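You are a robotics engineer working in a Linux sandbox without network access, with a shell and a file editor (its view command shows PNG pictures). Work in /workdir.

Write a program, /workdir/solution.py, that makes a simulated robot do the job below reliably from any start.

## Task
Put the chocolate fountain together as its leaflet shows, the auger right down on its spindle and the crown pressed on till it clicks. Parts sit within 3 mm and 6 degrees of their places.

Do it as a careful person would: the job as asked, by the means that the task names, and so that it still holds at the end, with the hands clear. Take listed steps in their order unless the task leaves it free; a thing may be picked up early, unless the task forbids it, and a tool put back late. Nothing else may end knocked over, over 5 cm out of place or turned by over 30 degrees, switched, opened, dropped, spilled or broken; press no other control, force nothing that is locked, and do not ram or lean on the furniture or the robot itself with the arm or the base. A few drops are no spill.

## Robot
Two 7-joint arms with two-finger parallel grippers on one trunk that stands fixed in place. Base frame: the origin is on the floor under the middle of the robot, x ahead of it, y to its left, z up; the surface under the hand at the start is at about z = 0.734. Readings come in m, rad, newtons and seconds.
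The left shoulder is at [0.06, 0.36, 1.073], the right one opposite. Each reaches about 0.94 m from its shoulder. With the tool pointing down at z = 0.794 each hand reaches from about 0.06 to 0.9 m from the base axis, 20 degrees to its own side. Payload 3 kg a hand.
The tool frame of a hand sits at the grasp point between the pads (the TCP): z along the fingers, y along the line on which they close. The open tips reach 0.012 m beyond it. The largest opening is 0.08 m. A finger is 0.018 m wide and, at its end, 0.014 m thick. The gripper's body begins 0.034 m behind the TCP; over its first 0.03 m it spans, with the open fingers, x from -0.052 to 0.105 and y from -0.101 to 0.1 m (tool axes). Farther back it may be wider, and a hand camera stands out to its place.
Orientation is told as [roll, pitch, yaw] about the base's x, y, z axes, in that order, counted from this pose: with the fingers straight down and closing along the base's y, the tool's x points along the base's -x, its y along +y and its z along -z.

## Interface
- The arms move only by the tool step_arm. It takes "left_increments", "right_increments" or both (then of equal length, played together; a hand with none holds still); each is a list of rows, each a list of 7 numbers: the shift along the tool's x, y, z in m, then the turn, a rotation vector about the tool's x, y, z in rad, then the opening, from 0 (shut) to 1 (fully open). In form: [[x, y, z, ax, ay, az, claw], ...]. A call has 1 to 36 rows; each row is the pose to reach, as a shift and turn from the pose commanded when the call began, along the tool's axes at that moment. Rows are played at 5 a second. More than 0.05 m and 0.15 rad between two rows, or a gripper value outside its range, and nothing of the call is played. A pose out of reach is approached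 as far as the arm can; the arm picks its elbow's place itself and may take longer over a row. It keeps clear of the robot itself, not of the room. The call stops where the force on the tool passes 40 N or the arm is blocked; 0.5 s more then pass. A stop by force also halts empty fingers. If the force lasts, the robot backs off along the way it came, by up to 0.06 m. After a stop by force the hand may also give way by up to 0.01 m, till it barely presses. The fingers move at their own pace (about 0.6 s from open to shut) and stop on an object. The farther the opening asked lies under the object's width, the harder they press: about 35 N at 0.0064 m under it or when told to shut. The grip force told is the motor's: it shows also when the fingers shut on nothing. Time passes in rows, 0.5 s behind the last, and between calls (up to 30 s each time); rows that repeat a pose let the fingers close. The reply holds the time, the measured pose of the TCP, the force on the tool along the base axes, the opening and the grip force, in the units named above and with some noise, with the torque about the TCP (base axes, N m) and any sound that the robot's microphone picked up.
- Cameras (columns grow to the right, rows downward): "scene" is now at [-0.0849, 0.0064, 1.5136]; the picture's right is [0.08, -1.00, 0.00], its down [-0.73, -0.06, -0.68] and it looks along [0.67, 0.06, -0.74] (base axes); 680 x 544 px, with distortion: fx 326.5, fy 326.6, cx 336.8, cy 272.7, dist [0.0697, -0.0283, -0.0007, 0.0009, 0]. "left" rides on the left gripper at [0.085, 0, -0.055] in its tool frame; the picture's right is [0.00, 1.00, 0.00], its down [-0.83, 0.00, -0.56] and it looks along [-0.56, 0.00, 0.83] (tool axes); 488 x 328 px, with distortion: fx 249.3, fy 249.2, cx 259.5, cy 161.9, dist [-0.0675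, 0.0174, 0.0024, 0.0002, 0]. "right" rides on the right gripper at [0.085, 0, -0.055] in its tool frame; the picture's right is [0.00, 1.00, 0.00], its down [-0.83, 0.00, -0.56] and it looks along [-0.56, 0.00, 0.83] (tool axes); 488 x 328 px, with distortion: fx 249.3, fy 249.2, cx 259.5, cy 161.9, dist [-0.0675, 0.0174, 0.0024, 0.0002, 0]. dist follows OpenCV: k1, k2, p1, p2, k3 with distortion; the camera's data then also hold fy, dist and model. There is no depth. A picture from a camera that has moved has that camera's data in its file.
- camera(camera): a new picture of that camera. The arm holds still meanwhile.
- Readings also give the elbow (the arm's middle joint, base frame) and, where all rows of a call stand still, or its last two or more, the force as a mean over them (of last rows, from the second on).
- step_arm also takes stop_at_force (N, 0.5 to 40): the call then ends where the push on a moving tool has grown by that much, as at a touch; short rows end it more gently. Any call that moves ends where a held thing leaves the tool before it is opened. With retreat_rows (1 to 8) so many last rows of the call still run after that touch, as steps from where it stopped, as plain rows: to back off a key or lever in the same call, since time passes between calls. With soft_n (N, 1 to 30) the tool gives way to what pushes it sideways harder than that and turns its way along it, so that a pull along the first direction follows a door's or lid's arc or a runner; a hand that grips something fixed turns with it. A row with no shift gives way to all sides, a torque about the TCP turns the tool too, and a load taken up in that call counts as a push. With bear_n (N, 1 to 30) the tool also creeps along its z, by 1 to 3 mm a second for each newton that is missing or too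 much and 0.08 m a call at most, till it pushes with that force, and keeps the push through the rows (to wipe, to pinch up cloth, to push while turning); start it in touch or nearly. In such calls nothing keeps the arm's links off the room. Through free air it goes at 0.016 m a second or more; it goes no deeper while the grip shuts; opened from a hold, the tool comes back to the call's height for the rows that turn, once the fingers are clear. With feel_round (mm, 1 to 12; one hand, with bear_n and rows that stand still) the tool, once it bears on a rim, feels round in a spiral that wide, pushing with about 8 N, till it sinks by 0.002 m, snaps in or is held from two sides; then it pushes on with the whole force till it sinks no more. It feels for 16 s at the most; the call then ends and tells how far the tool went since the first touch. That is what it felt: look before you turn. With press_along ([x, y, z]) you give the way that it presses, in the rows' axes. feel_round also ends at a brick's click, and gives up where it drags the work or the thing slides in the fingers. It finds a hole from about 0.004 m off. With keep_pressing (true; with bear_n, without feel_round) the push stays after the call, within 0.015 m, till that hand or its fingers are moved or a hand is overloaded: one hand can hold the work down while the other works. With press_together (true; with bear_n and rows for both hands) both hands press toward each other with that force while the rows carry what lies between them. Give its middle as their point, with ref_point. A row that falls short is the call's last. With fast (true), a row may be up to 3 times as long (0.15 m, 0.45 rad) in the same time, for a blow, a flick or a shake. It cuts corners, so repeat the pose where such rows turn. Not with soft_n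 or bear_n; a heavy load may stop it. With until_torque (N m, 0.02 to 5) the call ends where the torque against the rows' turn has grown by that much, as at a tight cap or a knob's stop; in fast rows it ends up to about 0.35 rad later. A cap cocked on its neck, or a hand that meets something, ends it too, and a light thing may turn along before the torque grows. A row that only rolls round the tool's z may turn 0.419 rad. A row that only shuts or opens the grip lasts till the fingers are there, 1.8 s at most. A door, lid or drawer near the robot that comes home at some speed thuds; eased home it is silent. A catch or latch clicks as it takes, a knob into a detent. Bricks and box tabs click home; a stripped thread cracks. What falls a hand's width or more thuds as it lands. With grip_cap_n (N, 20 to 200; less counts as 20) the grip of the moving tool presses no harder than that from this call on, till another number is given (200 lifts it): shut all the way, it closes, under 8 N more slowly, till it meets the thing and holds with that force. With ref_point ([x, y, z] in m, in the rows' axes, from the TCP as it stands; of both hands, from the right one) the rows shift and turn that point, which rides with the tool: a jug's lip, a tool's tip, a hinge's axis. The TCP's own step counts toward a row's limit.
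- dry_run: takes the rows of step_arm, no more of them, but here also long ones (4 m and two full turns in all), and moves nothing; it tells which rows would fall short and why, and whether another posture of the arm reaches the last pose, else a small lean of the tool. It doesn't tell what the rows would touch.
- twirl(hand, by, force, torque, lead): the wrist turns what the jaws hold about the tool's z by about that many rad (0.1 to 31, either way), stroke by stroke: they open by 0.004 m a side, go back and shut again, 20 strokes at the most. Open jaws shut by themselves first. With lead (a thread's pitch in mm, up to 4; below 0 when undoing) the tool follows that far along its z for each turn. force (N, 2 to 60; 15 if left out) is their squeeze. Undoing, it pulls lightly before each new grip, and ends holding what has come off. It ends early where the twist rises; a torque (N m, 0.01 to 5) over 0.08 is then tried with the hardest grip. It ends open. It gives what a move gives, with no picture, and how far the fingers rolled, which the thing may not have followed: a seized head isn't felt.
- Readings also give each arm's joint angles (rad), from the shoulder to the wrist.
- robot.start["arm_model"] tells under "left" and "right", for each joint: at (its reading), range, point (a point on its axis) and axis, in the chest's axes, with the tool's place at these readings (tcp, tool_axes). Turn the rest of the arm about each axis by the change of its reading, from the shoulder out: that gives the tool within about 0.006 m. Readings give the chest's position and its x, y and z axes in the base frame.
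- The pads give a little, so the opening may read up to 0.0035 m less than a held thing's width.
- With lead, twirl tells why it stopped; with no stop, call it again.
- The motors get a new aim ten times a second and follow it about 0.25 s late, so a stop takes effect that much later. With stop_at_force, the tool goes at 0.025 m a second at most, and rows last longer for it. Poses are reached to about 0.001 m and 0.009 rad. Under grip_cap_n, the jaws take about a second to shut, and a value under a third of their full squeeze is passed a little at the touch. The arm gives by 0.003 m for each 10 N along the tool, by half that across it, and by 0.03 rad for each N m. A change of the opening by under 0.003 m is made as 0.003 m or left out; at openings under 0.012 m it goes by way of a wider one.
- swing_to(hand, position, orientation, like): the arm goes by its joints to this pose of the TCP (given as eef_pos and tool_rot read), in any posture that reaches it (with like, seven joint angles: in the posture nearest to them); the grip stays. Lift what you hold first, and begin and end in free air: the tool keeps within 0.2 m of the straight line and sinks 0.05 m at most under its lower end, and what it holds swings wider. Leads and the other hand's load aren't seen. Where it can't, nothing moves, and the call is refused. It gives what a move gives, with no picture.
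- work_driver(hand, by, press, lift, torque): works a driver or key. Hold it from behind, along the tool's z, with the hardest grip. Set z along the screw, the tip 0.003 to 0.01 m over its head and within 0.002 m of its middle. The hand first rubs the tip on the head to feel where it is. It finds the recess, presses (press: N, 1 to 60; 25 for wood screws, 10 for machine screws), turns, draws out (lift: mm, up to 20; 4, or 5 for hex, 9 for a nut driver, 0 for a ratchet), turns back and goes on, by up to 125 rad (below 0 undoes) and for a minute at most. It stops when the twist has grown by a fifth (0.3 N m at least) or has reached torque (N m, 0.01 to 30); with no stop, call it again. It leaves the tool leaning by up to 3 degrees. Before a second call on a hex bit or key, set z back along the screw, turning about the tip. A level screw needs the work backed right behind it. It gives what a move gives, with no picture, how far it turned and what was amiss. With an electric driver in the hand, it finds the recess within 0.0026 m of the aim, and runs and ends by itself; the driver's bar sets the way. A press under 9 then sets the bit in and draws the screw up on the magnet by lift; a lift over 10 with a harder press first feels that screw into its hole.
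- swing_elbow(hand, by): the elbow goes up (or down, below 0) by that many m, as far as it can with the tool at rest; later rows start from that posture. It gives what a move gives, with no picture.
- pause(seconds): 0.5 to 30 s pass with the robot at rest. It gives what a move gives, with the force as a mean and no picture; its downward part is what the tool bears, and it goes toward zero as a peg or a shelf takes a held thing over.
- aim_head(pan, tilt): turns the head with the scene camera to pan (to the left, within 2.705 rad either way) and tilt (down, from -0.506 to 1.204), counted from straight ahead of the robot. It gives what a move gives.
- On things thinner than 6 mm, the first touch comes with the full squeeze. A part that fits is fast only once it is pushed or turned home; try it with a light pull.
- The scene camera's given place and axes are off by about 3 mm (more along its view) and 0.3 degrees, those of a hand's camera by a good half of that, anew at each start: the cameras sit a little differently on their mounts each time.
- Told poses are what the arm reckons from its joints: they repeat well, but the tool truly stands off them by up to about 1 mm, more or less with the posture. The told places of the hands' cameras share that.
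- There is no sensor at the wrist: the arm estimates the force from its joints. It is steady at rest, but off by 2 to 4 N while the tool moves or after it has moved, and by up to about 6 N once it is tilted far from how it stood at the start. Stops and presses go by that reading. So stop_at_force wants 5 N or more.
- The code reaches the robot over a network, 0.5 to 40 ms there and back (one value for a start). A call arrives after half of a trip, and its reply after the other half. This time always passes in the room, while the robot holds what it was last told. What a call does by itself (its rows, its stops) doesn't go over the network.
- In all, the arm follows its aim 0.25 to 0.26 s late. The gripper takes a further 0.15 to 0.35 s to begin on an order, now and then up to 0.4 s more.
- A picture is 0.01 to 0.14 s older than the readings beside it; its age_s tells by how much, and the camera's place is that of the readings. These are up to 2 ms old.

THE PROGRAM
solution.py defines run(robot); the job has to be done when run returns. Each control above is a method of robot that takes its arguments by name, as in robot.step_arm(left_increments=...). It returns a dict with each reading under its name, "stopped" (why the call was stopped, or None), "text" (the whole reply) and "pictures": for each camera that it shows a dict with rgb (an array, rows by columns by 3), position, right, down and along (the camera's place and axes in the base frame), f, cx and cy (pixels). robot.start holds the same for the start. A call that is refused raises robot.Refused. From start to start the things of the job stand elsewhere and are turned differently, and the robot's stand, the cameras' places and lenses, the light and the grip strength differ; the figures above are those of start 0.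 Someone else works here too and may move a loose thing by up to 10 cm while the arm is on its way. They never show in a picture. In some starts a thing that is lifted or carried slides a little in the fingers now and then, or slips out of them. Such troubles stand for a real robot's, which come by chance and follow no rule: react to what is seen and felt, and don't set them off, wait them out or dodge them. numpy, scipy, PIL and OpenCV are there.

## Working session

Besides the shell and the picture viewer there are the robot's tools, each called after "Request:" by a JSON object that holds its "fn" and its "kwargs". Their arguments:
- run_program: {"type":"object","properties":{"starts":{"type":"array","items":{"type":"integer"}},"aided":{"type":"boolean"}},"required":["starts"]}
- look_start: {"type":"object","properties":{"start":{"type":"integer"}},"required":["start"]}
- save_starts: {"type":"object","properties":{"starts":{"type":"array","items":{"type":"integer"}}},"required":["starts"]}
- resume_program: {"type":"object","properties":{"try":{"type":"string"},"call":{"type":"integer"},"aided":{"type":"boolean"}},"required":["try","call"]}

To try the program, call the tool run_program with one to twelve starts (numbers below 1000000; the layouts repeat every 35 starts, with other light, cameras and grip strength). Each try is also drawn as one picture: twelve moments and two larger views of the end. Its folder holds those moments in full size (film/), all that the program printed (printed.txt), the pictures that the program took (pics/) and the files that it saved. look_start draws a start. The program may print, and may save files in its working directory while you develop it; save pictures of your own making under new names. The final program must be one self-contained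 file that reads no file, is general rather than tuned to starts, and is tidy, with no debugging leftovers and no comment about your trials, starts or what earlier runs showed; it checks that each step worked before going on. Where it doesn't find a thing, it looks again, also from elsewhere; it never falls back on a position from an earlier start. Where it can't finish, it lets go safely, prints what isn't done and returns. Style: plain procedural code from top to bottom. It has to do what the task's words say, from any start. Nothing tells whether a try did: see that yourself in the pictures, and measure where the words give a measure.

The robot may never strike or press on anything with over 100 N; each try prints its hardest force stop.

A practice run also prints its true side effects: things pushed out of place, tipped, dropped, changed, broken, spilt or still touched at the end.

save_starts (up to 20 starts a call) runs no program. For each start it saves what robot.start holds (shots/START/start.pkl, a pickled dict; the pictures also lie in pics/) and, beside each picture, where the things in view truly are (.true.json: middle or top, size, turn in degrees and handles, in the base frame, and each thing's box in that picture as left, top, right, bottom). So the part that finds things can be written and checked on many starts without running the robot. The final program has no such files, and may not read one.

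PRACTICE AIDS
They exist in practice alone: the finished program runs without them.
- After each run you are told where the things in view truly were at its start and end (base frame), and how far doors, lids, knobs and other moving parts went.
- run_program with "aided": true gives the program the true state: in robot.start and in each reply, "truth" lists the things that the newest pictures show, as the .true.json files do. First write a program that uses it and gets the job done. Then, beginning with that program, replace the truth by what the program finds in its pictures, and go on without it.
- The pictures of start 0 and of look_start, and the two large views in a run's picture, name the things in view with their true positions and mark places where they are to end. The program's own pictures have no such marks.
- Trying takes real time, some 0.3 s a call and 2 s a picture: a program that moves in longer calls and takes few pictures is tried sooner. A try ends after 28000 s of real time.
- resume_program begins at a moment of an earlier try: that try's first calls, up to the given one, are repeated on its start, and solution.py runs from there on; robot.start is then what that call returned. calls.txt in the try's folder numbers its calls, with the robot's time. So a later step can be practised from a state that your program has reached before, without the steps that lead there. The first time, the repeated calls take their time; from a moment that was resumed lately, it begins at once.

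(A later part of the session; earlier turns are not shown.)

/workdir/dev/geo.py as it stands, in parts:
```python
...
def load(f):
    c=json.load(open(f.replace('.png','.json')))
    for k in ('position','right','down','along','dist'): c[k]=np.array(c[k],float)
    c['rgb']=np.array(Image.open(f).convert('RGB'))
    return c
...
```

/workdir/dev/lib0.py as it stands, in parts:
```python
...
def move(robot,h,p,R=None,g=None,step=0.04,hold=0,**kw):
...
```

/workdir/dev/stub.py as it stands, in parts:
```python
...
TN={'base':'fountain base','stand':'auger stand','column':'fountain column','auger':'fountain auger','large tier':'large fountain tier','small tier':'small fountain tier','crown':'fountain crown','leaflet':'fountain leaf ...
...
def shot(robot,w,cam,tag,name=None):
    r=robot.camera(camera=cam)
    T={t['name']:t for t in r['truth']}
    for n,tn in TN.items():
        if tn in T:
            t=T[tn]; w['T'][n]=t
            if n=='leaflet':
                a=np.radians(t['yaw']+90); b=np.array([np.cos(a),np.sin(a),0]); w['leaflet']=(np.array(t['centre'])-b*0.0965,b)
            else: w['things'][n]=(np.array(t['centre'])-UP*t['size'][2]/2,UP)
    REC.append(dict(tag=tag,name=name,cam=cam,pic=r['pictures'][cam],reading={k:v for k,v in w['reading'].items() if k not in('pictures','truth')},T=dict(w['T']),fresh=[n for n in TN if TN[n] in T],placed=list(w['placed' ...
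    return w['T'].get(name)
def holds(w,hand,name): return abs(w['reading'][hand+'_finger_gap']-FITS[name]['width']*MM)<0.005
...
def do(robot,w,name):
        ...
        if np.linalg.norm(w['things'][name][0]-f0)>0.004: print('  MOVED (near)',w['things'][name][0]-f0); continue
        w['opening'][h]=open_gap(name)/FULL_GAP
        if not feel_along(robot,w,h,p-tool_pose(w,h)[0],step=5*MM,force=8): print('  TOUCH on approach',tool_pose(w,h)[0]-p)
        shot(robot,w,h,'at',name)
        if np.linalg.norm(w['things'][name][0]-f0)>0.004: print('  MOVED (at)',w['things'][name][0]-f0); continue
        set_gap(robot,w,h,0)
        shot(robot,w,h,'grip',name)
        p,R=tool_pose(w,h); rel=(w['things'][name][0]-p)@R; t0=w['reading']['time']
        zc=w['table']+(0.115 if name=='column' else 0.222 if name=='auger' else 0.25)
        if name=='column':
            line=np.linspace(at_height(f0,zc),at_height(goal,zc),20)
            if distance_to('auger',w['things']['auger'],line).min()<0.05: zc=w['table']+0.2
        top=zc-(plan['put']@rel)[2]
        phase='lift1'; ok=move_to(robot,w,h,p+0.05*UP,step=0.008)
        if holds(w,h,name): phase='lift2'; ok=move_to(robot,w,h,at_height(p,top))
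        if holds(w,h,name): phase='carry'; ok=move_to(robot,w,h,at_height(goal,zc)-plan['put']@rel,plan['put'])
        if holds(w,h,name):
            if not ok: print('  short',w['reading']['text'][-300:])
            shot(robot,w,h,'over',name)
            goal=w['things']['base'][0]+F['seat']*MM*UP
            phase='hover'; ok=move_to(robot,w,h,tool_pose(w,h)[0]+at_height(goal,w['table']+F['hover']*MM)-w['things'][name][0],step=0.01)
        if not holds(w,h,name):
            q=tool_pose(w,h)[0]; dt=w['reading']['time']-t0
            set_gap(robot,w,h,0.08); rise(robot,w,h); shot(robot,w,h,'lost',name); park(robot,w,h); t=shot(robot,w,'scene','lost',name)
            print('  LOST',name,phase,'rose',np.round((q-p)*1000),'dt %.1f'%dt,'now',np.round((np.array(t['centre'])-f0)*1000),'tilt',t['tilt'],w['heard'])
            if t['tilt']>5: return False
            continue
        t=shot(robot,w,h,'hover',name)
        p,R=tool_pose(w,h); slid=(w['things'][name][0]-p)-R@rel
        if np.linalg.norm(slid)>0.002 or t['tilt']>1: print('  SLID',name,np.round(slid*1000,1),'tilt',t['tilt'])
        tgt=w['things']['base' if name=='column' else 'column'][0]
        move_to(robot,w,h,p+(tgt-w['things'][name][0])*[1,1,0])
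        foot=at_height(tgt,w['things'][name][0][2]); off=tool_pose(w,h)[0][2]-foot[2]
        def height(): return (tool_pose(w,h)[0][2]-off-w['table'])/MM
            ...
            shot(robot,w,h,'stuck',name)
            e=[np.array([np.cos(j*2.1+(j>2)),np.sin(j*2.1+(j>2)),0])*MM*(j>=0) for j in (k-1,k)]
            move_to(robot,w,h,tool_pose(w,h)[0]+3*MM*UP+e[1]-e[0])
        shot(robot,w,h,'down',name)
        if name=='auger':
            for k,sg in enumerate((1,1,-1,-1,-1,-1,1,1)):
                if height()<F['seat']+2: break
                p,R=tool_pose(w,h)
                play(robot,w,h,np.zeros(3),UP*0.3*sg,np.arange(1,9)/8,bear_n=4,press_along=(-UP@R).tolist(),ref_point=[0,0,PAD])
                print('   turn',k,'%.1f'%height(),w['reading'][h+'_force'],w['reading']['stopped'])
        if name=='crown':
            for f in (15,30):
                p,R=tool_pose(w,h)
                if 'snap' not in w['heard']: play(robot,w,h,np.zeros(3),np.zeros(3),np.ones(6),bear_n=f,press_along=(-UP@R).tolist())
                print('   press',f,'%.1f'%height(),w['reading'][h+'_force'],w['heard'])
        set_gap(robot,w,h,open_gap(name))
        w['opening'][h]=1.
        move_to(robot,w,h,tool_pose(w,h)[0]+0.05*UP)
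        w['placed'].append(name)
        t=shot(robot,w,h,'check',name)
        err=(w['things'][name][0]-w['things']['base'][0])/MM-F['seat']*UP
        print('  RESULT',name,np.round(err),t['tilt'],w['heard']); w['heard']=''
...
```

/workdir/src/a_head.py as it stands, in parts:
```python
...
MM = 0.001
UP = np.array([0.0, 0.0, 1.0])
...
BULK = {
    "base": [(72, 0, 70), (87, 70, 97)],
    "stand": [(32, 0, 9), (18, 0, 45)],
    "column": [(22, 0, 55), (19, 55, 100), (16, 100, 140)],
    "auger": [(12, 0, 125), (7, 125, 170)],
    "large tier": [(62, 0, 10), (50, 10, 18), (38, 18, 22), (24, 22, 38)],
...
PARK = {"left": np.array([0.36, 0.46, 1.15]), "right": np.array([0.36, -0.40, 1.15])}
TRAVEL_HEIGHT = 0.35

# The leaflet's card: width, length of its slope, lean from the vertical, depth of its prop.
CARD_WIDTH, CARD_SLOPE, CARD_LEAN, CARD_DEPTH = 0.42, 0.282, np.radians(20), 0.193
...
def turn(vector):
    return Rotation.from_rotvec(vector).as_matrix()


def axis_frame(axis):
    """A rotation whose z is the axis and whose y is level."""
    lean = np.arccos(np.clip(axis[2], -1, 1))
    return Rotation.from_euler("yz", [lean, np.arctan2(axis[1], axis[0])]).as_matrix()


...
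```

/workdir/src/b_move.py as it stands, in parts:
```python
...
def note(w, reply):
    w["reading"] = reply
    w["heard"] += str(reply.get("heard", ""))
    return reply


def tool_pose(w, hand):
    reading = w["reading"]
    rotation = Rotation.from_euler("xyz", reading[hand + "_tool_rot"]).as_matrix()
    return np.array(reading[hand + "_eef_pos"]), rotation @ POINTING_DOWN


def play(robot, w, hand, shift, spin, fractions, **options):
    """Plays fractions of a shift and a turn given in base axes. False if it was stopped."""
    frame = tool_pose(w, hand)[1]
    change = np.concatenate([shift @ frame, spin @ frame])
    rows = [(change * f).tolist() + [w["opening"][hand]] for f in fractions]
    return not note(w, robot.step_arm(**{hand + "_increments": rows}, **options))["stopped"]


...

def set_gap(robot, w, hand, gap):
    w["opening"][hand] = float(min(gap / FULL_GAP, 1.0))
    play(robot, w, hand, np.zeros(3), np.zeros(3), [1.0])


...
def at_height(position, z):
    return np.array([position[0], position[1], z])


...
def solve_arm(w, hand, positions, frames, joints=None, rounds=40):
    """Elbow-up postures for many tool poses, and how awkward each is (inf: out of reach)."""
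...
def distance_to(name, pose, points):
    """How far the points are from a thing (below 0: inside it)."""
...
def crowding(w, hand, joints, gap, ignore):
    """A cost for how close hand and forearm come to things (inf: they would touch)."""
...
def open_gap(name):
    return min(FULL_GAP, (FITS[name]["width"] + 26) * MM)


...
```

Request:
{"fn": "run_program", "kwargs": {"starts": [0,1,2,3], "aided": true}}

```text
start 0: the program ran to its end; ended at 156 s after 135 calls; force stops 0; side effects: none; picture: runs/008_start0/film.png
truly, at the start (base frame, m): fountain base middle [0.591, 0.141, 0.783], turned -128.0 degrees; fountain column middle [0.736, 0.342, 0.804], turned 137.0 degrees; fountain auger middle [0.459, 0.063, 0.827], turned -132.0 degrees; large fountain tier middle [0.802, 0.232, 0.753], turned 70.0 degrees; small fountain tier middle [0.554, -0.062, 0.751], turned -9.0 degrees; fountain crown middle [0.419, -0.037, 0.745], turned -10.0 degrees; fountain leaflet middle [0.824, -0.095, 0.867], turned -121.0 degrees; auger stand middle [0.459, 0.063, 0.757], turned -132.0 degrees
truly, at the end (base frame, m): fountain base middle [0.591, 0.141, 0.783], turned -128.0 degrees; fountain column middle [0.591, 0.141, 0.87], turned 121.0 degrees; fountain auger middle [0.591, 0.141, 0.885], turned -118.0 degrees; large fountain tier middle [0.591, 0.141, 0.852], turned -3.0 degrees; small fountain tier middle [0.591, 0.141, 0.899], turned 40.0 degrees; fountain crown middle [0.591, 0.141, 0.939], turned 16.0 degrees
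no leaflet
column left lean 0 cost 0.14 [ 0.03  0.39 -0.    1.5  -0.    1.25  0.81] t 5.4
  down to 65.5 seat 66 [-1.0, -1.3, 5.2] True True
  RESULT column [0. 0. 0.] 0 
auger left lean 0 cost 0.10 [ 0.64 -0.16 -0.    2.22 -0.    1.08  0.64] t 31.6
  down to 66.4 seat 66 [-1.5, -0.7, 1.6] False True
  RESULT auger [0. 0. 0.] 0 
large tier left lean -50 cost 0.52 [-0.09  0.69  0.09  1.17  0.83  1.39  1.34] t 61.7
  model allows down to 133 seat 99
  down to 100.0 seat 99 [0.7, -3.3, 0.2] False True
  RESULT large tier [ 0.  0. -0.] 0 
small tier left lean -45 cost 0.29 [ 0.95  0.64 -0.06  1.17 -0.59  1.81 -0.94] t 93.5
  model allows down to 146 seat 148
  down to 148.3 seat 148 [2.5, -1.5, 1.4] False True
  RESULT small tier [0. 0. 0.] 0 
crown left lean 0 cost 0.08 [ 0.84 -0.05 -0.    2.09 -0.    1.1  -0.21] t 122.6
  down to 195.3 seat 194 [0.9, -0.1, 1.7] False True
   press 15 194.8 [-1.7, 0.3, 14.2] 
   press 30 189.8 [-4.0, 3.2, 30.2] snap
  RESULT crown [ 0.  0. -0.] 0 snap

start 1: the program ran to its end; ended at 171 s after 137 calls; force stops 0; side effects: none; picture: runs/008_start1/film.png
truly, at the start (base frame, m): fountain base middle [0.663, 0.092, 0.769], turned -109.0 degrees; fountain column middle [0.597, 0.257, 0.79], turned -123.0 degrees; fountain auger middle [0.585, -0.064, 0.813], turned -117.0 degrees; large fountain tier middle [0.799, 0.329, 0.739], turned -174.0 degrees; small fountain tier middle [0.71, -0.101, 0.737], turned -3.0 degrees; fountain crown middle [0.487, -0.131, 0.731], turned 169.0 degrees; auger stand middle [0.585, -0.064, 0.743], turned -117.0 degrees
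truly, at the end (base frame, m): fountain base middle [0.663, 0.092, 0.769], turned -109.0 degrees; fountain column middle [0.663, 0.092, 0.856], turned -137.0 degrees; fountain auger middle [0.663, 0.092, 0.871], turned -102.0 degrees; large fountain tier middle [0.664, 0.092, 0.838], turned 141.0 degrees; small fountain tier middle [0.663, 0.092, 0.885], turned -3.0 degrees; fountain crown middle [0.663, 0.092, 0.925], turned -160.0 degrees
no leaflet
column left lean 0 cost 0.12 [ 0.19 -0.    0.    2.07  0.    1.07 -2.17] t 5.5
  down to 66.5 seat 66 [-2.6, -0.5, 0.7] False True
  RESULT column [0. 0. 0.] 0 
auger left lean 0 cost 0.04 [0.68 0.4  0.   1.53 0.   1.22 0.68] t 32.5
  down to 65.7 seat 66 [-3.0, -0.3, 5.4] True True
  RESULT auger [0. 0. 0.] 0 
large tier left lean -50 cost 0.46 [-0.22  0.74  0.09  1.12  0.8   1.49  1.26] t 65.8
  model allows down to 105 seat 99
  down to 99.3 seat 99 [-4.4, 0.8, -0.4] False True
  RESULT large tier [ 1.  0. -0.] 0 
small tier right lean -45 cost 0.41 [0.13 0.67 0.07 1.19 0.69 1.59 1.14] t 96.7
  model allows down to 146 seat 148
  down to 147.5 seat 148 [0.0, -1.8, 1.4] True True
  RESULT small tier [0. 0. 0.] 0 
crown left lean 0 cost 0.06 [ 0.85  0.31  0.    1.65  0.    1.18 -2.55] t 129.2
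  down to 195.3 seat 194 [-4.0, 0.8, 1.3] False True
   press 15 195.0 [-3.4, -0.6, 14.4] 
   press 30 190.9 [-5.6, 1.9, 29.1] snap
  RESULT crown [0. 0. 0.] 0 snap

start 2: the program ran to its end; ended at 28 s after 23 calls; force stops 0; side effects: none; picture: runs/008_start2/film.png
truly, at the start (base frame, m): fountain base middle [0.661, 0.083, 0.78], turned 60.0 degrees; fountain column middle [0.744, 0.315, 0.801], turned 98.0 degrees; fountain auger middle [0.46, -0.008, 0.824], turned -115.0 degrees; large fountain tier middle [0.894, 0.186, 0.75], turned -44.0 degrees; small fountain tier middle [0.543, -0.15, 0.748], turned 22.0 degrees; fountain crown middle [0.385, -0.074, 0.742], turned 178.0 degrees; auger stand middle [0.46, -0.008, 0.754], turned -115.0 degrees; fountain leaflet middle [0.839, -0.172, 0.864], turned -124.0 degrees
truly, at the end (base frame, m): fountain base middle [0.661, 0.083, 0.78], turned 60.0 degrees; fountain column middle [0.79, 0.314, 0.753], turned 139.0 degrees; fountain auger middle [0.46, -0.008, 0.824], turned -115.0 degrees; large fountain tier middle [0.894, 0.186, 0.75], turned -44.0 degrees; small fountain tier middle [0.543, -0.15, 0.748], turned 22.0 degrees; fountain crown middle [0.385, -0.074, 0.742], turned 178.0 degrees
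no leaflet
column left lean 0 cost 0.07 [ 0.07  0.43 -0.    1.45 -0.    1.26 -3.08] t 4.4
  LOST column carry rose [ -54. -149.  114.] dt 4.9 now [46. -1. 22.] tilt 90 
FAILED column

start 3: the program ran to its end; ended at 156 s after 123 calls; force stops 0; side effects: fountain crown on the floor; picture: runs/008_start3/film.png
truly, at the start (base frame, m): fountain base middle [0.721, 0.205, 0.77], turned -138.0 degrees; fountain column middle [0.903, 0.126, 0.791], turned 17.0 degrees; fountain auger middle [0.561, 0.041, 0.814], turned -145.0 degrees; large fountain tier middle [0.872, 0.33, 0.74], turned 72.0 degrees; small fountain tier middle [0.671, -0.062, 0.738], turned 110.0 degrees; fountain crown middle [0.46, 0.019, 0.732], turned 41.0 degrees; auger stand middle [0.561, 0.041, 0.743], turned -145.0 degrees
truly, at the end (base frame, m): fountain base middle [0.721, 0.205, 0.77], turned -138.0 degrees; fountain column middle [0.721, 0.205, 0.857], turned 17.0 degrees; fountain auger middle [0.721, 0.205, 0.872], turned -132.0 degrees; large fountain tier middle [0.722, 0.205, 0.839], turned 12.0 degrees; small fountain tier middle [0.721, 0.205, 0.886], turned 151.0 degrees; fountain crown middle [0.134, 0.309, 0.014], turned -93.0 degrees
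no leaflet
column left lean -28 cost 1.66 [ 0.27  0.96 -0.    0.75 -0.    0.94 -3.13] t 4.6
  down to 65.3 seat 66 [0.3, 1.3, 2.3] True True
  RESULT column [ 0.  0. -0.] 0 
auger left lean 0 cost 0.14 [0.57 0.14 0.   1.89 0.   1.11 1.61] t 33.2
  down to 65.9 seat 66 [0.2, -0.9, 0.5] False True
  RESULT auger [0. 0. 0.] 0 
large tier left lean -50 cost 0.82 [-0.16  0.72  0.1   1.21  0.88  1.    1.58] t 69.5
  model allows down to 105 seat 99
  down to 99.0 seat 99 [2.3, -0.3, 5.5] True True
  RESULT large tier [ 1.  0. -0.] 0 
small tier left lean -45 cost 0.38 [ 0.85  0.84 -0.09  0.9  -0.69  1.63 -1.27] t 101.3
  model allows down to 146 seat 148
  down to 146.6 seat 148 [0.3, 0.2, 1.1] True True
  RESULT small tier [0. 0. 0.] 0 
crown left lean 0 cost 0.18 [ 0.71 -0.06 -0.    2.14  0.    1.06  1.49] t 132.2
  LOST crown carry rose [126.  90. 250.] dt 5.6 now [-326.  290. -707.] tilt 69 thudthud
FAILED crown
```

```bash
cd /workdir; python3 - <<'E'
s=open('src/b_move.py').read()
a=s.index('def play(');b=s.index('def set_gap(')
s=s[:a]+'''def play(robot, w, hand, shifts, spins=None, **options):
    """Plays rows of shifts and turns given in base axes. False if the call was stopped."""
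    frame = tool_pose(w, hand)[1]
    spins = np.zeros_like(shifts) if spins is None else spins
    rows = np.column_stack([shifts @ frame, spins @ frame, [w["opening"][hand]] * len(shifts)])
    reply = robot.step_arm(**{hand + "_increments": rows.tolist()}, **options)
    return not note(w, reply)["stopped"]


def follow(robot, w, hand, shifts, spins, step=0.03):
    """Goes through waypoints given from the present pose, starting and ending gently."""
    goal = tool_pose(w, hand)[0] + shifts[-1]
    way = np.vstack([np.zeros(6), np.hstack([shifts, spins])])
    legs = np.linalg.norm(np.diff(way, axis=0).reshape(-1, 2, 3), axis=2) / [step, 0.09]
    marks = np.concatenate([[0], np.cumsum(legs.max(1) + 1e-6)])
    count = int(min(np.ceil(marks[-1]) + 1, 36))
    pace = np.minimum(np.minimum(np.arange(count), np.arange(count)[::-1]) + 1, 2.5)
    rows = np.column_stack([np.interp(np.cumsum(pace) / pace.sum() * marks[-1], marks, column)
                            for column in way.T])
    done = play(robot, w, hand, rows[:, :3], rows[:, 3:])
    return done and np.linalg.norm(tool_pose(w, hand)[0] - goal) < 6 * MM


def move_to(robot, w, hand, position, frame=None, step=0.03):
    """A straight move. True if the tool got there."""
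    here, now = tool_pose(w, hand)
    spin = np.zeros(3) if frame is None else Rotation.from_matrix(frame @ now.T).as_rotvec()
    return follow(robot, w, hand, (position - here)[None], spin[None], step)


def feel_along(robot, w, hand, shift, step=2 * MM, force=6):
    """A slow straight move that ends at a touch. True if nothing was touched."""
    count = int(np.clip(np.ceil(np.linalg.norm(shift) / step), 1, 36))
    return play(robot, w, hand, np.linspace(shift / count, shift, count), stop_at_force=force)


'''+s[b:]
s=s.replace("play(robot, w, hand, np.zeros(3), np.zeros(3), [1.0])","play(robot, w, hand, np.zeros((1, 3)))")
s+='''def bulk_points(name):
    """Points on the cylinders that enclose a thing, in its own frame."""
    angles = np.linspace(0, 2 * np.pi, 16, endpoint=False)
    return np.array([(size * np.cos(a), size * np.sin(a), z) for size, bottom, top in BULK[name]
                     for z in np.arange(bottom, top, 30) for a in angles]) * MM


def carry(robot, w, hand, name, held, goal, frame):
    """Carries the part till its foot is at `goal`, no higher than what is in the way needs."""
    here, now = tool_pose(w, hand)
    shares = np.linspace(0, 1, 25)[:, None]
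    spins = shares * Rotation.from_matrix(frame @ now.T).as_rotvec()
    frames = turn(spins) @ now
    line = here + shares * (goal - frame @ held[0] - here)
    skin = (held[0] + bulk_points(name) @ axis_frame(held[1]).T) @ np.swapaxes(frames, 1, 2)
    last = line[-1].copy()
    line[:, 2] = np.maximum(here[2], w["table"] + CARRY_GAP - skin[..., 2].min(1))
    joints = solve_arm(w, hand, line, frames)[0]
    for _ in range(40):
        joints, awkward = solve_arm(w, hand, line, frames, joints, 6)
        blocked = np.isinf(awkward) | (crowding(w, hand, joints, open_gap(name), [name]) > 0.4)
        for other, pose in w["things"].items():
            if other != name:
                blocked |= distance_to(other, pose, line[:, None] + skin).min(1) < 10 * MM
        line[blocked & (line[:, 2] < max(last[2], w["table"] + TRAVEL_HEIGHT)), 2] += 8 * MM
    line[:, 2] = np.maximum.accumulate(np.concatenate([line[:, 2], [0, 0]]))[2:]
    start_and_end = [0, *range(len(line)), -1]
    line = np.vstack([here, line, last])
    return follow(robot, w, hand, line - here, spins[start_and_end])


'''
open('src/b_move.py','w').write(s)
s=open('src/a_head.py').read()
s=s.replace("TRAVEL_HEIGHT = 0.35\n","TRAVEL_HEIGHT = 0.35\nCARRY_GAP = 0.025\n")
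open('src/a_head.py','w').write(s)
s=open('dev/stub.py').read()
a=s.index("        zc=w['table']+(0.115");b=s.index("        if holds(w,h,name):\n            if not ok")
s=s[:a]+"""        zc=w['table']+(0.100 if name=='column' else 0.220 if name=='auger' else 0.246)
        phase='carry'; ok=carry(robot,w,h,name,(rel,UP@R),at_height(goal,zc),plan['put'])
"""+s[b:]
s=s.replace("play(robot,w,h,np.zeros(3),UP*0.3*sg,np.arange(1,9)/8,","play(robot,w,h,np.zeros((8,3)),np.outer(np.arange(1,9)/8,UP*0.3*sg),")
s=s.replace("play(robot,w,h,np.zeros(3),np.zeros(3),np.ones(6),","play(robot,w,h,np.zeros((6,3)),")
s=s.replace("""    r=robot.camera(camera=cam)
    T={t['name']:t for t in r['truth']}
""","""    r=robot.camera(camera=cam)
    T={t['name']:t for t in (robot.start['truth'] if tag=='survey' else [])+r['truth']}
    if tag=='survey': w['things']['stand']=(at_height(T[TN['auger']]['centre'],w['table']),UP)
    for n,tn in TN.items():
        if tn in T and n in w['T'] and n!=name and np.linalg.norm(np.subtract(T[tn]['centre'],w['T'][n]['centre']))>0.006: print('  OTHER MOVED',n,tag,name,np.round(np.subtract(T[tn]['centre'],w['T'][n]['centre']),3))
""")
s=s.replace("'tilt',t['tilt'],w['heard'])\n            if","'tilt',t['tilt'],'from base',np.round((np.array(t['centre'])-w['things']['base'][0])*1000),'hand',np.round(np.linalg.norm((q-goal)[:2])*1000),w['heard'])\n            if")
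s=s.replace("REC=[]\n","REC=[]\nimport builtins\nLOG=open('log.txt','w')\ndef print(*a): builtins.print(*a,file=LOG,flush=True)\n")
open('dev/stub.py','w').write(s)
E
cat src/a_head.py src/b_move.py dev/stub.py > solution.py; ls -la runs/008_start0; df -h /workdir | tail -1
```

```text
total 25724
drwxr-xr-x  4 agent agent     4096 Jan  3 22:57 .
drwxr-xr-x 14 agent agent     4096 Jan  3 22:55 ..
-rw-r--r--  1 agent agent     2536 Jan  1  1970 calls.txt
drwxr-xr-x  2 agent agent     4096 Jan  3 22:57 film
-rw-r--r--  1 agent agent  1324136 Jan  1  1970 film.png
drwxr-xr-x  2 agent agent     4096 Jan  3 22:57 pics
-rw-r--r--  1 agent agent      997 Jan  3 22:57 printed.txt
-rw-r--r--  1 agent agent 24962394 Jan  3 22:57 rec.pkl
-rw-r--r--  1 agent agent    23520 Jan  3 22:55 solution.py
/dev/vda        252G  1.7G   80G   3% /
```

Request:
{"fn": "run_program", "kwargs": {"starts": [2,3,4,5,6,7,8,9,10,11,12,13], "aided": true}}

```text
start 2: the program ran to its end; ended at 27 s after 21 calls; force stops 0; side effects: none; picture: runs/009_start2/film.png
truly, at the start (base frame, m): fountain base middle [0.661, 0.083, 0.78], turned 60.0 degrees; fountain column middle [0.744, 0.315, 0.801], turned 98.0 degrees; fountain auger middle [0.46, -0.008, 0.824], turned -115.0 degrees; large fountain tier middle [0.894, 0.186, 0.75], turned -44.0 degrees; small fountain tier middle [0.543, -0.15, 0.748], turned 22.0 degrees; fountain crown middle [0.385, -0.074, 0.742], turned 178.0 degrees; auger stand middle [0.46, -0.008, 0.754], turned -115.0 degrees; fountain leaflet middle [0.839, -0.172, 0.864], turned -124.0 degrees
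truly, at the end (base frame, m): fountain base middle [0.661, 0.083, 0.78], turned 60.0 degrees; fountain column middle [0.753, 0.23, 0.753], turned -142.0 degrees; fountain auger middle [0.46, -0.008, 0.824], turned -115.0 degrees; large fountain tier middle [0.894, 0.186, 0.75], turned -44.0 degrees; small fountain tier middle [0.543, -0.15, 0.748], turned 22.0 degrees; fountain crown middle [0.385, -0.074, 0.742], turned 178.0 degrees

start 3: the program ran to its end; ended at 188 s after 146 calls; force stops 0; side effects: none; picture: runs/009_start3/film.png
truly, at the start (base frame, m): fountain base middle [0.721, 0.205, 0.77], turned -138.0 degrees; fountain column middle [0.903, 0.126, 0.791], turned 17.0 degrees; fountain auger middle [0.561, 0.041, 0.814], turned -145.0 degrees; large fountain tier middle [0.872, 0.33, 0.74], turned 72.0 degrees; small fountain tier middle [0.671, -0.062, 0.738], turned 110.0 degrees; fountain crown middle [0.46, 0.019, 0.732], turned 41.0 degrees; auger stand middle [0.561, 0.041, 0.743], turned -145.0 degrees
truly, at the end (base frame, m): fountain base middle [0.721, 0.205, 0.77], turned -138.0 degrees; fountain column middle [0.722, 0.205, 0.857], turned 17.0 degrees; fountain auger middle [0.721, 0.205, 0.872], turned -136.0 degrees; large fountain tier middle [0.722, 0.205, 0.839], turned 12.0 degrees; small fountain tier middle [0.722, 0.205, 0.886], turned 139.0 degrees; fountain crown middle [0.722, 0.205, 0.926], turned 71.0 degrees

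start 4: the program ran to its end; ended at 190 s after 147 calls; force stops 0; side effects: none; picture: runs/009_start4/film.png
truly, at the start (base frame, m): fountain base middle [0.756, 0.153, 0.778], turned -129.0 degrees; fountain column middle [0.787, 0.386, 0.799], turned 69.0 degrees; fountain auger middle [0.579, 0.176, 0.822], turned -132.0 degrees; large fountain tier middle [0.902, 0.328, 0.748], turned 121.0 degrees; small fountain tier middle [0.655, -0.061, 0.746], turned 115.0 degrees; fountain crown middle [0.509, 0.051, 0.74], turned -68.0 degrees; auger stand middle [0.579, 0.176, 0.752], turned -132.0 degrees
truly, at the end (base frame, m): fountain base middle [0.756, 0.153, 0.778], turned -129.0 degrees; fountain column middle [0.757, 0.153, 0.865], turned 54.0 degrees; fountain auger middle [0.756, 0.153, 0.88], turned -132.0 degrees; large fountain tier middle [0.757, 0.153, 0.847], turned 76.0 degrees; small fountain tier middle [0.757, 0.153, 0.894], turned 130.0 degrees; fountain crown middle [0.757, 0.153, 0.936], turned -61.0 degrees

start 5: the program ran to its end; ended at 155 s after 125 calls; force stops 0; side effects: none; picture: runs/009_start5/film.png
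truly, at the start (base frame, m): fountain base middle [0.705, 0.084, 0.787], turned 63.0 degrees; fountain column middle [0.588, 0.203, 0.808], turned -147.0 degrees; fountain auger middle [0.479, 0.126, 0.831], turned -131.0 degrees; large fountain tier middle [0.911, 0.332, 0.757], turned -19.0 degrees; small fountain tier middle [0.622, -0.075, 0.755], turned 67.0 degrees; fountain crown middle [0.496, -0.037, 0.749], turned -178.0 degrees; auger stand middle [0.479, 0.126, 0.761], turned -131.0 degrees
truly, at the end (base frame, m): fountain base middle [0.705, 0.084, 0.787], turned 63.0 degrees; fountain column middle [0.706, 0.084, 0.874], turned -147.0 degrees; fountain auger middle [0.705, 0.084, 0.889], turned -130.0 degrees; large fountain tier middle [0.705, 0.084, 0.856], turned 41.0 degrees; small fountain tier middle [0.706, 0.084, 0.903], turned 83.0 degrees; fountain crown middle [0.706, 0.084, 0.943], turned -162.0 degrees

start 6: the program ran to its end; ended at 150 s after 124 calls; force stops 0; side effects: none; picture: runs/009_start6/film.png
truly, at the start (base frame, m): fountain base middle [0.72, 0.035, 0.784], turned 147.0 degrees; fountain column middle [0.752, 0.314, 0.805], turned -17.0 degrees; fountain auger middle [0.555, 0.096, 0.828], turned -133.0 degrees; large fountain tier middle [0.9, 0.138, 0.754], turned 133.0 degrees; small fountain tier middle [0.523, -0.053, 0.752], turned 126.0 degrees; fountain crown middle [0.611, -0.104, 0.746], turned -140.0 degrees; auger stand middle [0.555, 0.096, 0.757], turned -133.0 degrees
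truly, at the end (base frame, m): fountain base middle [0.72, 0.035, 0.784], turned 147.0 degrees; fountain column middle [0.721, 0.035, 0.871], turned -36.0 degrees; fountain auger middle [0.72, 0.035, 0.886], turned -109.0 degrees; large fountain tier middle [0.721, 0.036, 0.853], turned 130.0 degrees; small fountain tier middle [0.721, 0.036, 0.9], turned 94.0 degrees; fountain crown middle [0.721, 0.035, 0.94], turned -132.0 degrees

start 7: the program ran to its end; ended at 174 s after 140 calls; force stops 0; side effects: none; picture: runs/009_start7/film.png
truly, at the start (base frame, m): fountain base middle [0.732, 0.112, 0.77], turned -130.0 degrees; fountain column middle [0.582, 0.196, 0.791], turned -114.0 degrees; fountain auger middle [0.527, 0.006, 0.814], turned -158.0 degrees; large fountain tier middle [0.872, 0.324, 0.74], turned 36.0 degrees; small fountain tier middle [0.689, -0.066, 0.738], turned 63.0 degrees; fountain crown middle [0.642, -0.194, 0.732], turned -97.0 degrees; auger stand middle [0.527, 0.006, 0.744], turned -158.0 degrees
truly, at the end (base frame, m): fountain base middle [0.732, 0.112, 0.77], turned -130.0 degrees; fountain column middle [0.732, 0.111, 0.857], turned -113.0 degrees; fountain auger middle [0.732, 0.111, 0.872], turned -134.0 degrees; large fountain tier middle [0.732, 0.111, 0.839], turned -20.0 degrees; small fountain tier middle [0.732, 0.111, 0.886], turned 106.0 degrees; fountain crown middle [0.732, 0.111, 0.926], turned -64.0 degrees

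start 8: the program ran to its end; ended at 126 s after 100 calls; force stops 0; side effects: none; picture: runs/009_start8/film.png
truly, at the start (base frame, m): fountain base middle [0.651, -0.008, 0.771], turned -132.0 degrees; fountain column middle [0.387, 0.053, 0.792], turned -56.0 degrees; fountain auger middle [0.432, -0.039, 0.815], turned -150.0 degrees; large fountain tier middle [0.767, 0.187, 0.741], turned 56.0 degrees; small fountain tier middle [0.516, -0.173, 0.739], turned 3.0 degrees; fountain crown middle [0.382, -0.125, 0.733], turned 163.0 degrees; fountain leaflet middle [0.798, -0.176, 0.855], turned -135.0 degrees; auger stand middle [0.432, -0.039, 0.745], turned -150.0 degrees
truly, at the end (base frame, m): fountain base middle [0.651, -0.008, 0.771], turned -132.0 degrees; fountain column middle [0.66, 0.01, 0.861], turned -72.0 degrees; fountain auger middle [0.663, 0.015, 0.876], turned -133.0 degrees; large fountain tier middle [0.658, 0.005, 0.844], turned 17.0 degrees; small fountain tier middle [0.653, -0.008, 0.903], turned 33.0 degrees; fountain crown middle [0.382, -0.125, 0.733], turned 163.0 degrees

start 9: the program ran to its end; ended at 172 s after 136 calls; force stops 0; side effects: none; picture: runs/009_start9/film.png
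truly, at the start (base frame, m): fountain base middle [0.738, 0.092, 0.789], turned 99.0 degrees; fountain column middle [0.567, 0.291, 0.81], turned 177.0 degrees; fountain auger middle [0.57, -0.001, 0.833], turned -56.0 degrees; large fountain tier middle [0.725, 0.332, 0.759], turned -154.0 degrees; small fountain tier middle [0.794, -0.101, 0.757], turned -67.0 degrees; fountain crown middle [0.684, -0.13, 0.751], turned -109.0 degrees; auger stand middle [0.57, -0.001, 0.762], turned -56.0 degrees
truly, at the end (base frame, m): fountain base middle [0.738, 0.092, 0.789], turned 99.0 degrees; fountain column middle [0.739, 0.092, 0.876], turned 163.0 degrees; fountain auger middle [0.738, 0.092, 0.891], turned -24.0 degrees; large fountain tier middle [0.739, 0.092, 0.858], turned -158.0 degrees; small fountain tier middle [0.739, 0.092, 0.905], turned -67.0 degrees; fountain crown middle [0.739, 0.092, 0.945], turned -91.0 degrees

start 10: the program ran to its end; ended at 222 s after 170 calls; force stops 0; side effects: none; picture: runs/009_start10/film.png
truly, at the start (base frame, m): fountain base middle [0.736, 0.077, 0.774], turned -106.0 degrees; fountain column middle [0.614, 0.269, 0.795], turned 61.0 degrees; fountain auger middle [0.554, 0.071, 0.818], turned -94.0 degrees; large fountain tier middle [0.795, 0.394, 0.744], turned -110.0 degrees; small fountain tier middle [0.778, -0.121, 0.742], turned -176.0 degrees; fountain crown middle [0.542, -0.067, 0.736], turned 103.0 degrees; auger stand middle [0.554, 0.071, 0.747], turned -94.0 degrees
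truly, at the end (base frame, m): fountain base middle [0.736, 0.077, 0.774], turned -106.0 degrees; fountain column middle [0.737, 0.078, 0.861], turned 45.0 degrees; fountain auger middle [0.736, 0.077, 0.876], turned -46.0 degrees; large fountain tier middle [0.736, 0.078, 0.843], turned -117.0 degrees; small fountain tier middle [0.737, 0.078, 0.89], turned -176.0 degrees; fountain crown middle [0.737, 0.078, 0.93], turned 117.0 degrees

start 11: the program ran to its end; ended at 43 s after 48 calls; force stops 0; side effects: none; picture: runs/009_start11/film.png
truly, at the start (base frame, m): fountain base middle [0.509, 0.097, 0.787], turned -104.0 degrees; fountain column middle [0.673, 0.138, 0.808], turned -154.0 degrees; fountain auger middle [0.486, -0.044, 0.831], turned -99.0 degrees; large fountain tier middle [0.657, 0.394, 0.757], turned -85.0 degrees; small fountain tier middle [0.641, -0.105, 0.755], turned -87.0 degrees; fountain crown middle [0.455, -0.127, 0.749], turned 180.0 degrees; auger stand middle [0.486, -0.044, 0.761], turned -99.0 degrees
truly, at the end (base frame, m): fountain base middle [0.509, 0.097, 0.787], turned -104.0 degrees; fountain column middle [0.498, 0.053, 0.846], turned 168.0 degrees; fountain auger middle [0.486, -0.044, 0.831], turned -99.0 degrees; large fountain tier middle [0.657, 0.394, 0.757], turned -85.0 degrees; small fountain tier middle [0.641, -0.105, 0.755], turned -87.0 degrees; fountain crown middle [0.455, -0.127, 0.749], turned 180.0 degrees

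start 12: the program ran to its end; ended at 169 s after 131 calls; force stops 0; side effects: none; picture: runs/009_start12/film.png
truly, at the start (base frame, m): fountain base middle [0.746, 0.112, 0.781], turned -63.0 degrees; fountain column middle [0.586, 0.054, 0.802], turned 45.0 degrees; fountain auger middle [0.675, -0.079, 0.825], turned -88.0 degrees; large fountain tier middle [0.562, 0.231, 0.751], turned 43.0 degrees; small fountain tier middle [0.828, -0.042, 0.749], turned 37.0 degrees; fountain crown middle [0.761, -0.146, 0.743], turned 169.0 degrees; auger stand middle [0.675, -0.079, 0.754], turned -88.0 degrees
truly, at the end (base frame, m): fountain base middle [0.746, 0.112, 0.781], turned -63.0 degrees; fountain column middle [0.747, 0.111, 0.868], turned 57.0 degrees; fountain auger middle [0.746, 0.112, 0.883], turned -72.0 degrees; large fountain tier middle [0.746, 0.111, 0.85], turned 44.0 degrees; small fountain tier middle [0.747, 0.111, 0.897], turned 51.0 degrees; fountain crown middle [0.747, 0.111, 0.937], turned -176.0 degrees

start 13: the program ran to its end; ended at 128 s after 101 calls; force stops 0; side effects: none; picture: runs/009_start13/film.png
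truly, at the start (base frame, m): fountain base middle [0.648, 0.039, 0.774], turned -15.0 degrees; fountain column middle [0.548, 0.187, 0.795], turned 126.0 degrees; fountain auger middle [0.436, -0.02, 0.818], turned -123.0 degrees; large fountain tier middle [0.821, 0.234, 0.744], turned -109.0 degrees; small fountain tier middle [0.499, -0.187, 0.742], turned -130.0 degrees; fountain crown middle [0.352, -0.086, 0.736], turned 122.0 degrees; fountain leaflet middle [0.814, -0.226, 0.858], turned -120.0 degrees
truly, at the end (base frame, m): fountain base middle [0.648, 0.039, 0.774], turned -16.0 degrees; fountain column middle [0.668, 0.051, 0.864], turned 106.0 degrees; fountain auger middle [0.673, 0.054, 0.876], turned -75.0 degrees; large fountain tier middle [0.663, 0.048, 0.847], turned -161.0 degrees; small fountain tier middle [0.588, 0.017, 0.829], turned -71.0 degrees; fountain crown middle [0.352, -0.086, 0.736], turned 122.0 degrees
```

```bash
cd /workdir; grep -E "LOST|SLID|MOVED|FAILED|NOPLAN|short|TOUCH|turn" runs/009_*/log.txt | sed 's/runs.009_start//;s/.log.txt//' | cut -c1-200
```

```text
10:  LOST auger carry rose [33.  1. 50.] dt 1.7 now [ 0.  0. 85.] tilt 0 from base [-182.   -6.   93.] hand 148.0 
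10:   turn 0 73.0 [-1.0, -0.8, 0.3] None
10:   turn 1 67.3 [0.0, 0.9, 0.2] None
10:  LOST large tier carry rose [ -23. -135.   28.] dt 2.1 now [-12. -64.  19.] tilt 0 from base [ 47. 253.  19.] hand 189.0 
10:  LOST large tier carry rose [-16. -85.  39.] dt 1.8 now [ -2. -18.  19.] tilt 0 from base [ 45. 235.  19.] hand 174.0 
11:  SLID column [  9.2  30.6 -14.7] tilt 29
11:FAILED column
12:  SLID large tier [-0.8  0.3 -2.2] tilt 2
13:   turn 0 72.8 [-1.6, 1.8, 0.8] None
13:   turn 1 66.4 [-2.5, 0.5, 5.1] None
13:  swing short None
13:  short nt angles: [-0.124, -0.833, -0.005, 2.588, -0.005, 1.386, -0.126]
13:left joints allow a turn about the tool's z of: [5.236, -0.349]
13:  OTHER MOVED column hover small tier [0.01  0.007 0.003]
13:  OTHER MOVED auger hover small tier [0.011 0.008 0.001]
13:  OTHER MOVED large tier hover small tier [0.007 0.005 0.003]
13:  SLID small tier [-9.  -1.8  3.8] tilt 53
13:  OTHER MOVED column down small tier [0.012 0.007 0.   ]
13:  OTHER MOVED auger down small tier [ 0.016  0.008 -0.002]
13:  OTHER MOVED large tier down small tier [0.01  0.005 0.001]
13:FAILED small tier
2:  LOST column carry rose [-35. -98.  42.] dt 2.1 now [  9. -85.  22.] tilt 90 from base [ 92. 147.  22.] hand 143.0 
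2:FAILED column
3:  LOST auger carry rose [56. 58. 51.] dt 1.9 now [ 0.  0. 85.] tilt 0 from base [-160. -164.   93.] hand 148.0 
3:  MOVED (at) [-0.087 -0.008  0.   ]
4:  MOVED (at) [ 0.039 -0.034  0.   ]
4:  LOST crown carry rose [69. 44. 89.] dt 2.2 now [81. 58. 11.] tilt 0 from base [-127.  -78.   11.] hand 168.0 
4:  SLID crown [ 0.2  0.  -1.3] tilt 4
6:   turn 0 74.9 [-0.6, -0.5, 5.5] None
6:   turn 1 72.0 [0.8, 0.8, 0.9] None
6:   turn 2 66.4 [-1.7, 1.9, 3.9] None
7:  LOST auger carry rose [33. 18. 49.] dt 1.6 now [ 0.  0. 85.] tilt 0 from base [-205. -106.   93.] hand 193.0 
7:   turn 0 66.4 [0.6, 1.2, -0.2] None
8:  swing short None
8:  short joint angles: [-0.129, -0.833, 0.0, 2.588, -0.005, 1.386, -0.129]
8:left joints allow a turn about the tool's z of: [5.061, -0.524]
8:  OTHER MOVED column hover small tier [0.009 0.018 0.003]
8:  OTHER MOVED auger hover small tier [0.012 0.023 0.   ]
8:  OTHER MOVED large tier hover small tier [0.007 0.013 0.004]
8:  SLID small tier [-0.5 -0.8  0. ] tilt 2
8:  OTHER MOVED column down small tier [ 0.006  0.012 -0.001]
8:  OTHER MOVED auger down small tier [ 0.006  0.014 -0.001]
8:  OTHER MOVED large tier down small tier [0.004 0.009 0.003]
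8:  OTHER MOVED column check small tier [-0.006 -0.012  0.001]
8:  OTHER MOVED auger check small tier [-0.006 -0.014  0.004]
8:  OTHER MOVED large tier check small tier [-0.004 -0.009 -0.003]
8:FAILED small tier
9:   turn 0 64.5 [1.1, -0.7, 2.5] None
9:  MOVED (at) [0.027 0.043 0.   ]
```

```bash
cd /workdir; grep -A12 "^small" runs/009_start8/log.txt | cut -c1-200; sed -n '72,88p' runs/009_start8/calls.txt | tr '\n' ';'; echo; cat runs/009_start11/log.txt | cut -c1-150; python3 - <<'E'
import pickle,numpy as np,cv2
from PIL import Image
ims=[]
for s,n in ((8,'small tier'),(11,'column')):
    for r in pickle.load(open(f'runs/009_start{s}/rec.pkl','rb')):
        if r['name']==n and r['tag'] in('high','grip','over','hover'):
            d=r['reading']; t=r['T'][n]; print(s,r['tag'],d['time'],d['left_eef_pos'],d['left_tool_rot'],d['left_joint angles'],t['centre'],t['tilt'])
            ims.append(r['pic']['rgb'][::-1,::-1])
Image.fromarray(np.vstack([np.hstack(ims[:4]),np.hstack(ims[4:8])])).resize((1464,492)).save('pics/a.png')
E
```

```text
small tier left lean -45 cost 0.51 [ 1.1   0.49 -0.06  1.5  -0.8   1.27 -1.28] t 93.4
  swing short None
  short joint angles: [-0.129, -0.833, 0.0, 2.588, -0.005, 1.386, -0.129]
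right_elbow: [-0.117, -0.3369, 1.347]
left joints allow a turn about the tool's z of: [5.061, -0.524]
chest position: [-0.0001, 0.0, 1.0729]
chest axes: [[1.0, 0.0, 0.0], [0.0, 1.0, 0.0], [0.0, 0.0, 1.0]]
head pan, tilt: [0.035, 0.89]
  OTHER MOVED column hover small tier [0.009 0.018 0.003]
  OTHER MOVED auger hover small tier [0.012 0.023 0.   ]
  OTHER MOVED large tier hover small tier [0.007 0.013 0.004]
  SLID small tier [-0.5 -0.8  0. ] tilt 2
  model allows down to 146 seat 148
72 90.3 s step_arm;73 91.4 s step_arm;74 91.4 s camera;75 93.4 s step_arm;76 93.4 s camera;77 99.4 s step_arm;78 99.4 s camera;79 102.1 s step_arm;80 102.1 s camera;81 105.0 s step_arm;82 105.0 s camera;83 106.3 s step_arm;84 106.3 s camera;85 109.6 s step_arm;86 109.6 s camera;87 113.6 s step_arm;88 113.6 s camera;
no leaflet
column left lean 0 cost 0.13 [ 0.35  0.31 -0.    1.61  0.    1.22 -1.22] t 4.0
  SLID column [  9.2  30.6 -14.7] tilt 29
  down to 79.1 seat 66 [-0.8, -0.3, -1.0] False True
  down to 78.9 seat 66 [-0.9, 0.1, -0.3] False True
  down to 78.9 seat 66 [-0.4, -0.3, 0.4] False True
  down to 78.6 seat 66 [-0.7, 0.3, 0.8] False True
  down to 78.8 seat 66 [-0.2, -1.0, -1.5] False True
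  down to 78.8 seat 66 [0.3, -0.5, 0.5] False True
  down to 78.3 seat 66 [-0.2, -0.5, 1.0] False True
  RESULT column [-11. -44. -28.] 82 
FAILED column
8 high 99.4 [0.5743, -0.1011, 1.0741] [0.059, 0.831, 2.438] [1.967, 0.73, -1.358, 1.979, 1.634, 0.52, 2.07] [0.516, -0.173, 0.739] 0
8 grip 106.3 [0.5144, -0.1746, 0.7576] [0.058, 0.83, 2.438] [1.784, 1.299, -0.925, 1.688, 2.51, 0.396, 1.672] [0.515, -0.175, 0.739] 0
8 over 109.6 [0.5751, -0.098, 0.8848] [0.054, 0.805, -3.051] [1.354, 1.049, -0.656, 1.241, 2.862, -0.572, 1.381] [0.575, -0.098, 0.866] 2
8 hover 113.6 [0.6507, -0.0074, 0.9836] [0.054, 0.805, -3.051] [1.037, 0.75, -0.389, 1.351, 2.557, -0.578, 1.306] [0.65, -0.008, 0.965] 2
11 high 7.5 [0.6729, 0.1377, 1.0881] [0.004, 0.0, -1.573] [0.356, 0.307, -0.01, 1.614, 0.002, 1.218, -1.225] [0.673, 0.138, 0.808] 0
11 grip 14.3 [0.6727, 0.1377, 0.8593] [0.002, 0.0, -1.571] [0.337, 0.579, 0.012, 1.817, -0.01, 0.744, -1.216] [0.673, 0.138, 0.808] 0
11 over 17.6 [0.5089, 0.0972, 0.9594] [-0.003, 0.0, -1.833] [0.396, 0.072, 0.134, 2.293, -0.012, 0.782, -1.295] [0.518, 0.128, 0.894] 29
11 hover 19.2 [0.5, 0.066, 0.966] [-0.003, 0.0, -1.833] [0.428, 0.084, 0.162, 2.257, -0.017, 0.805, -1.23] [0.509, 0.097, 0.9] 29
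```

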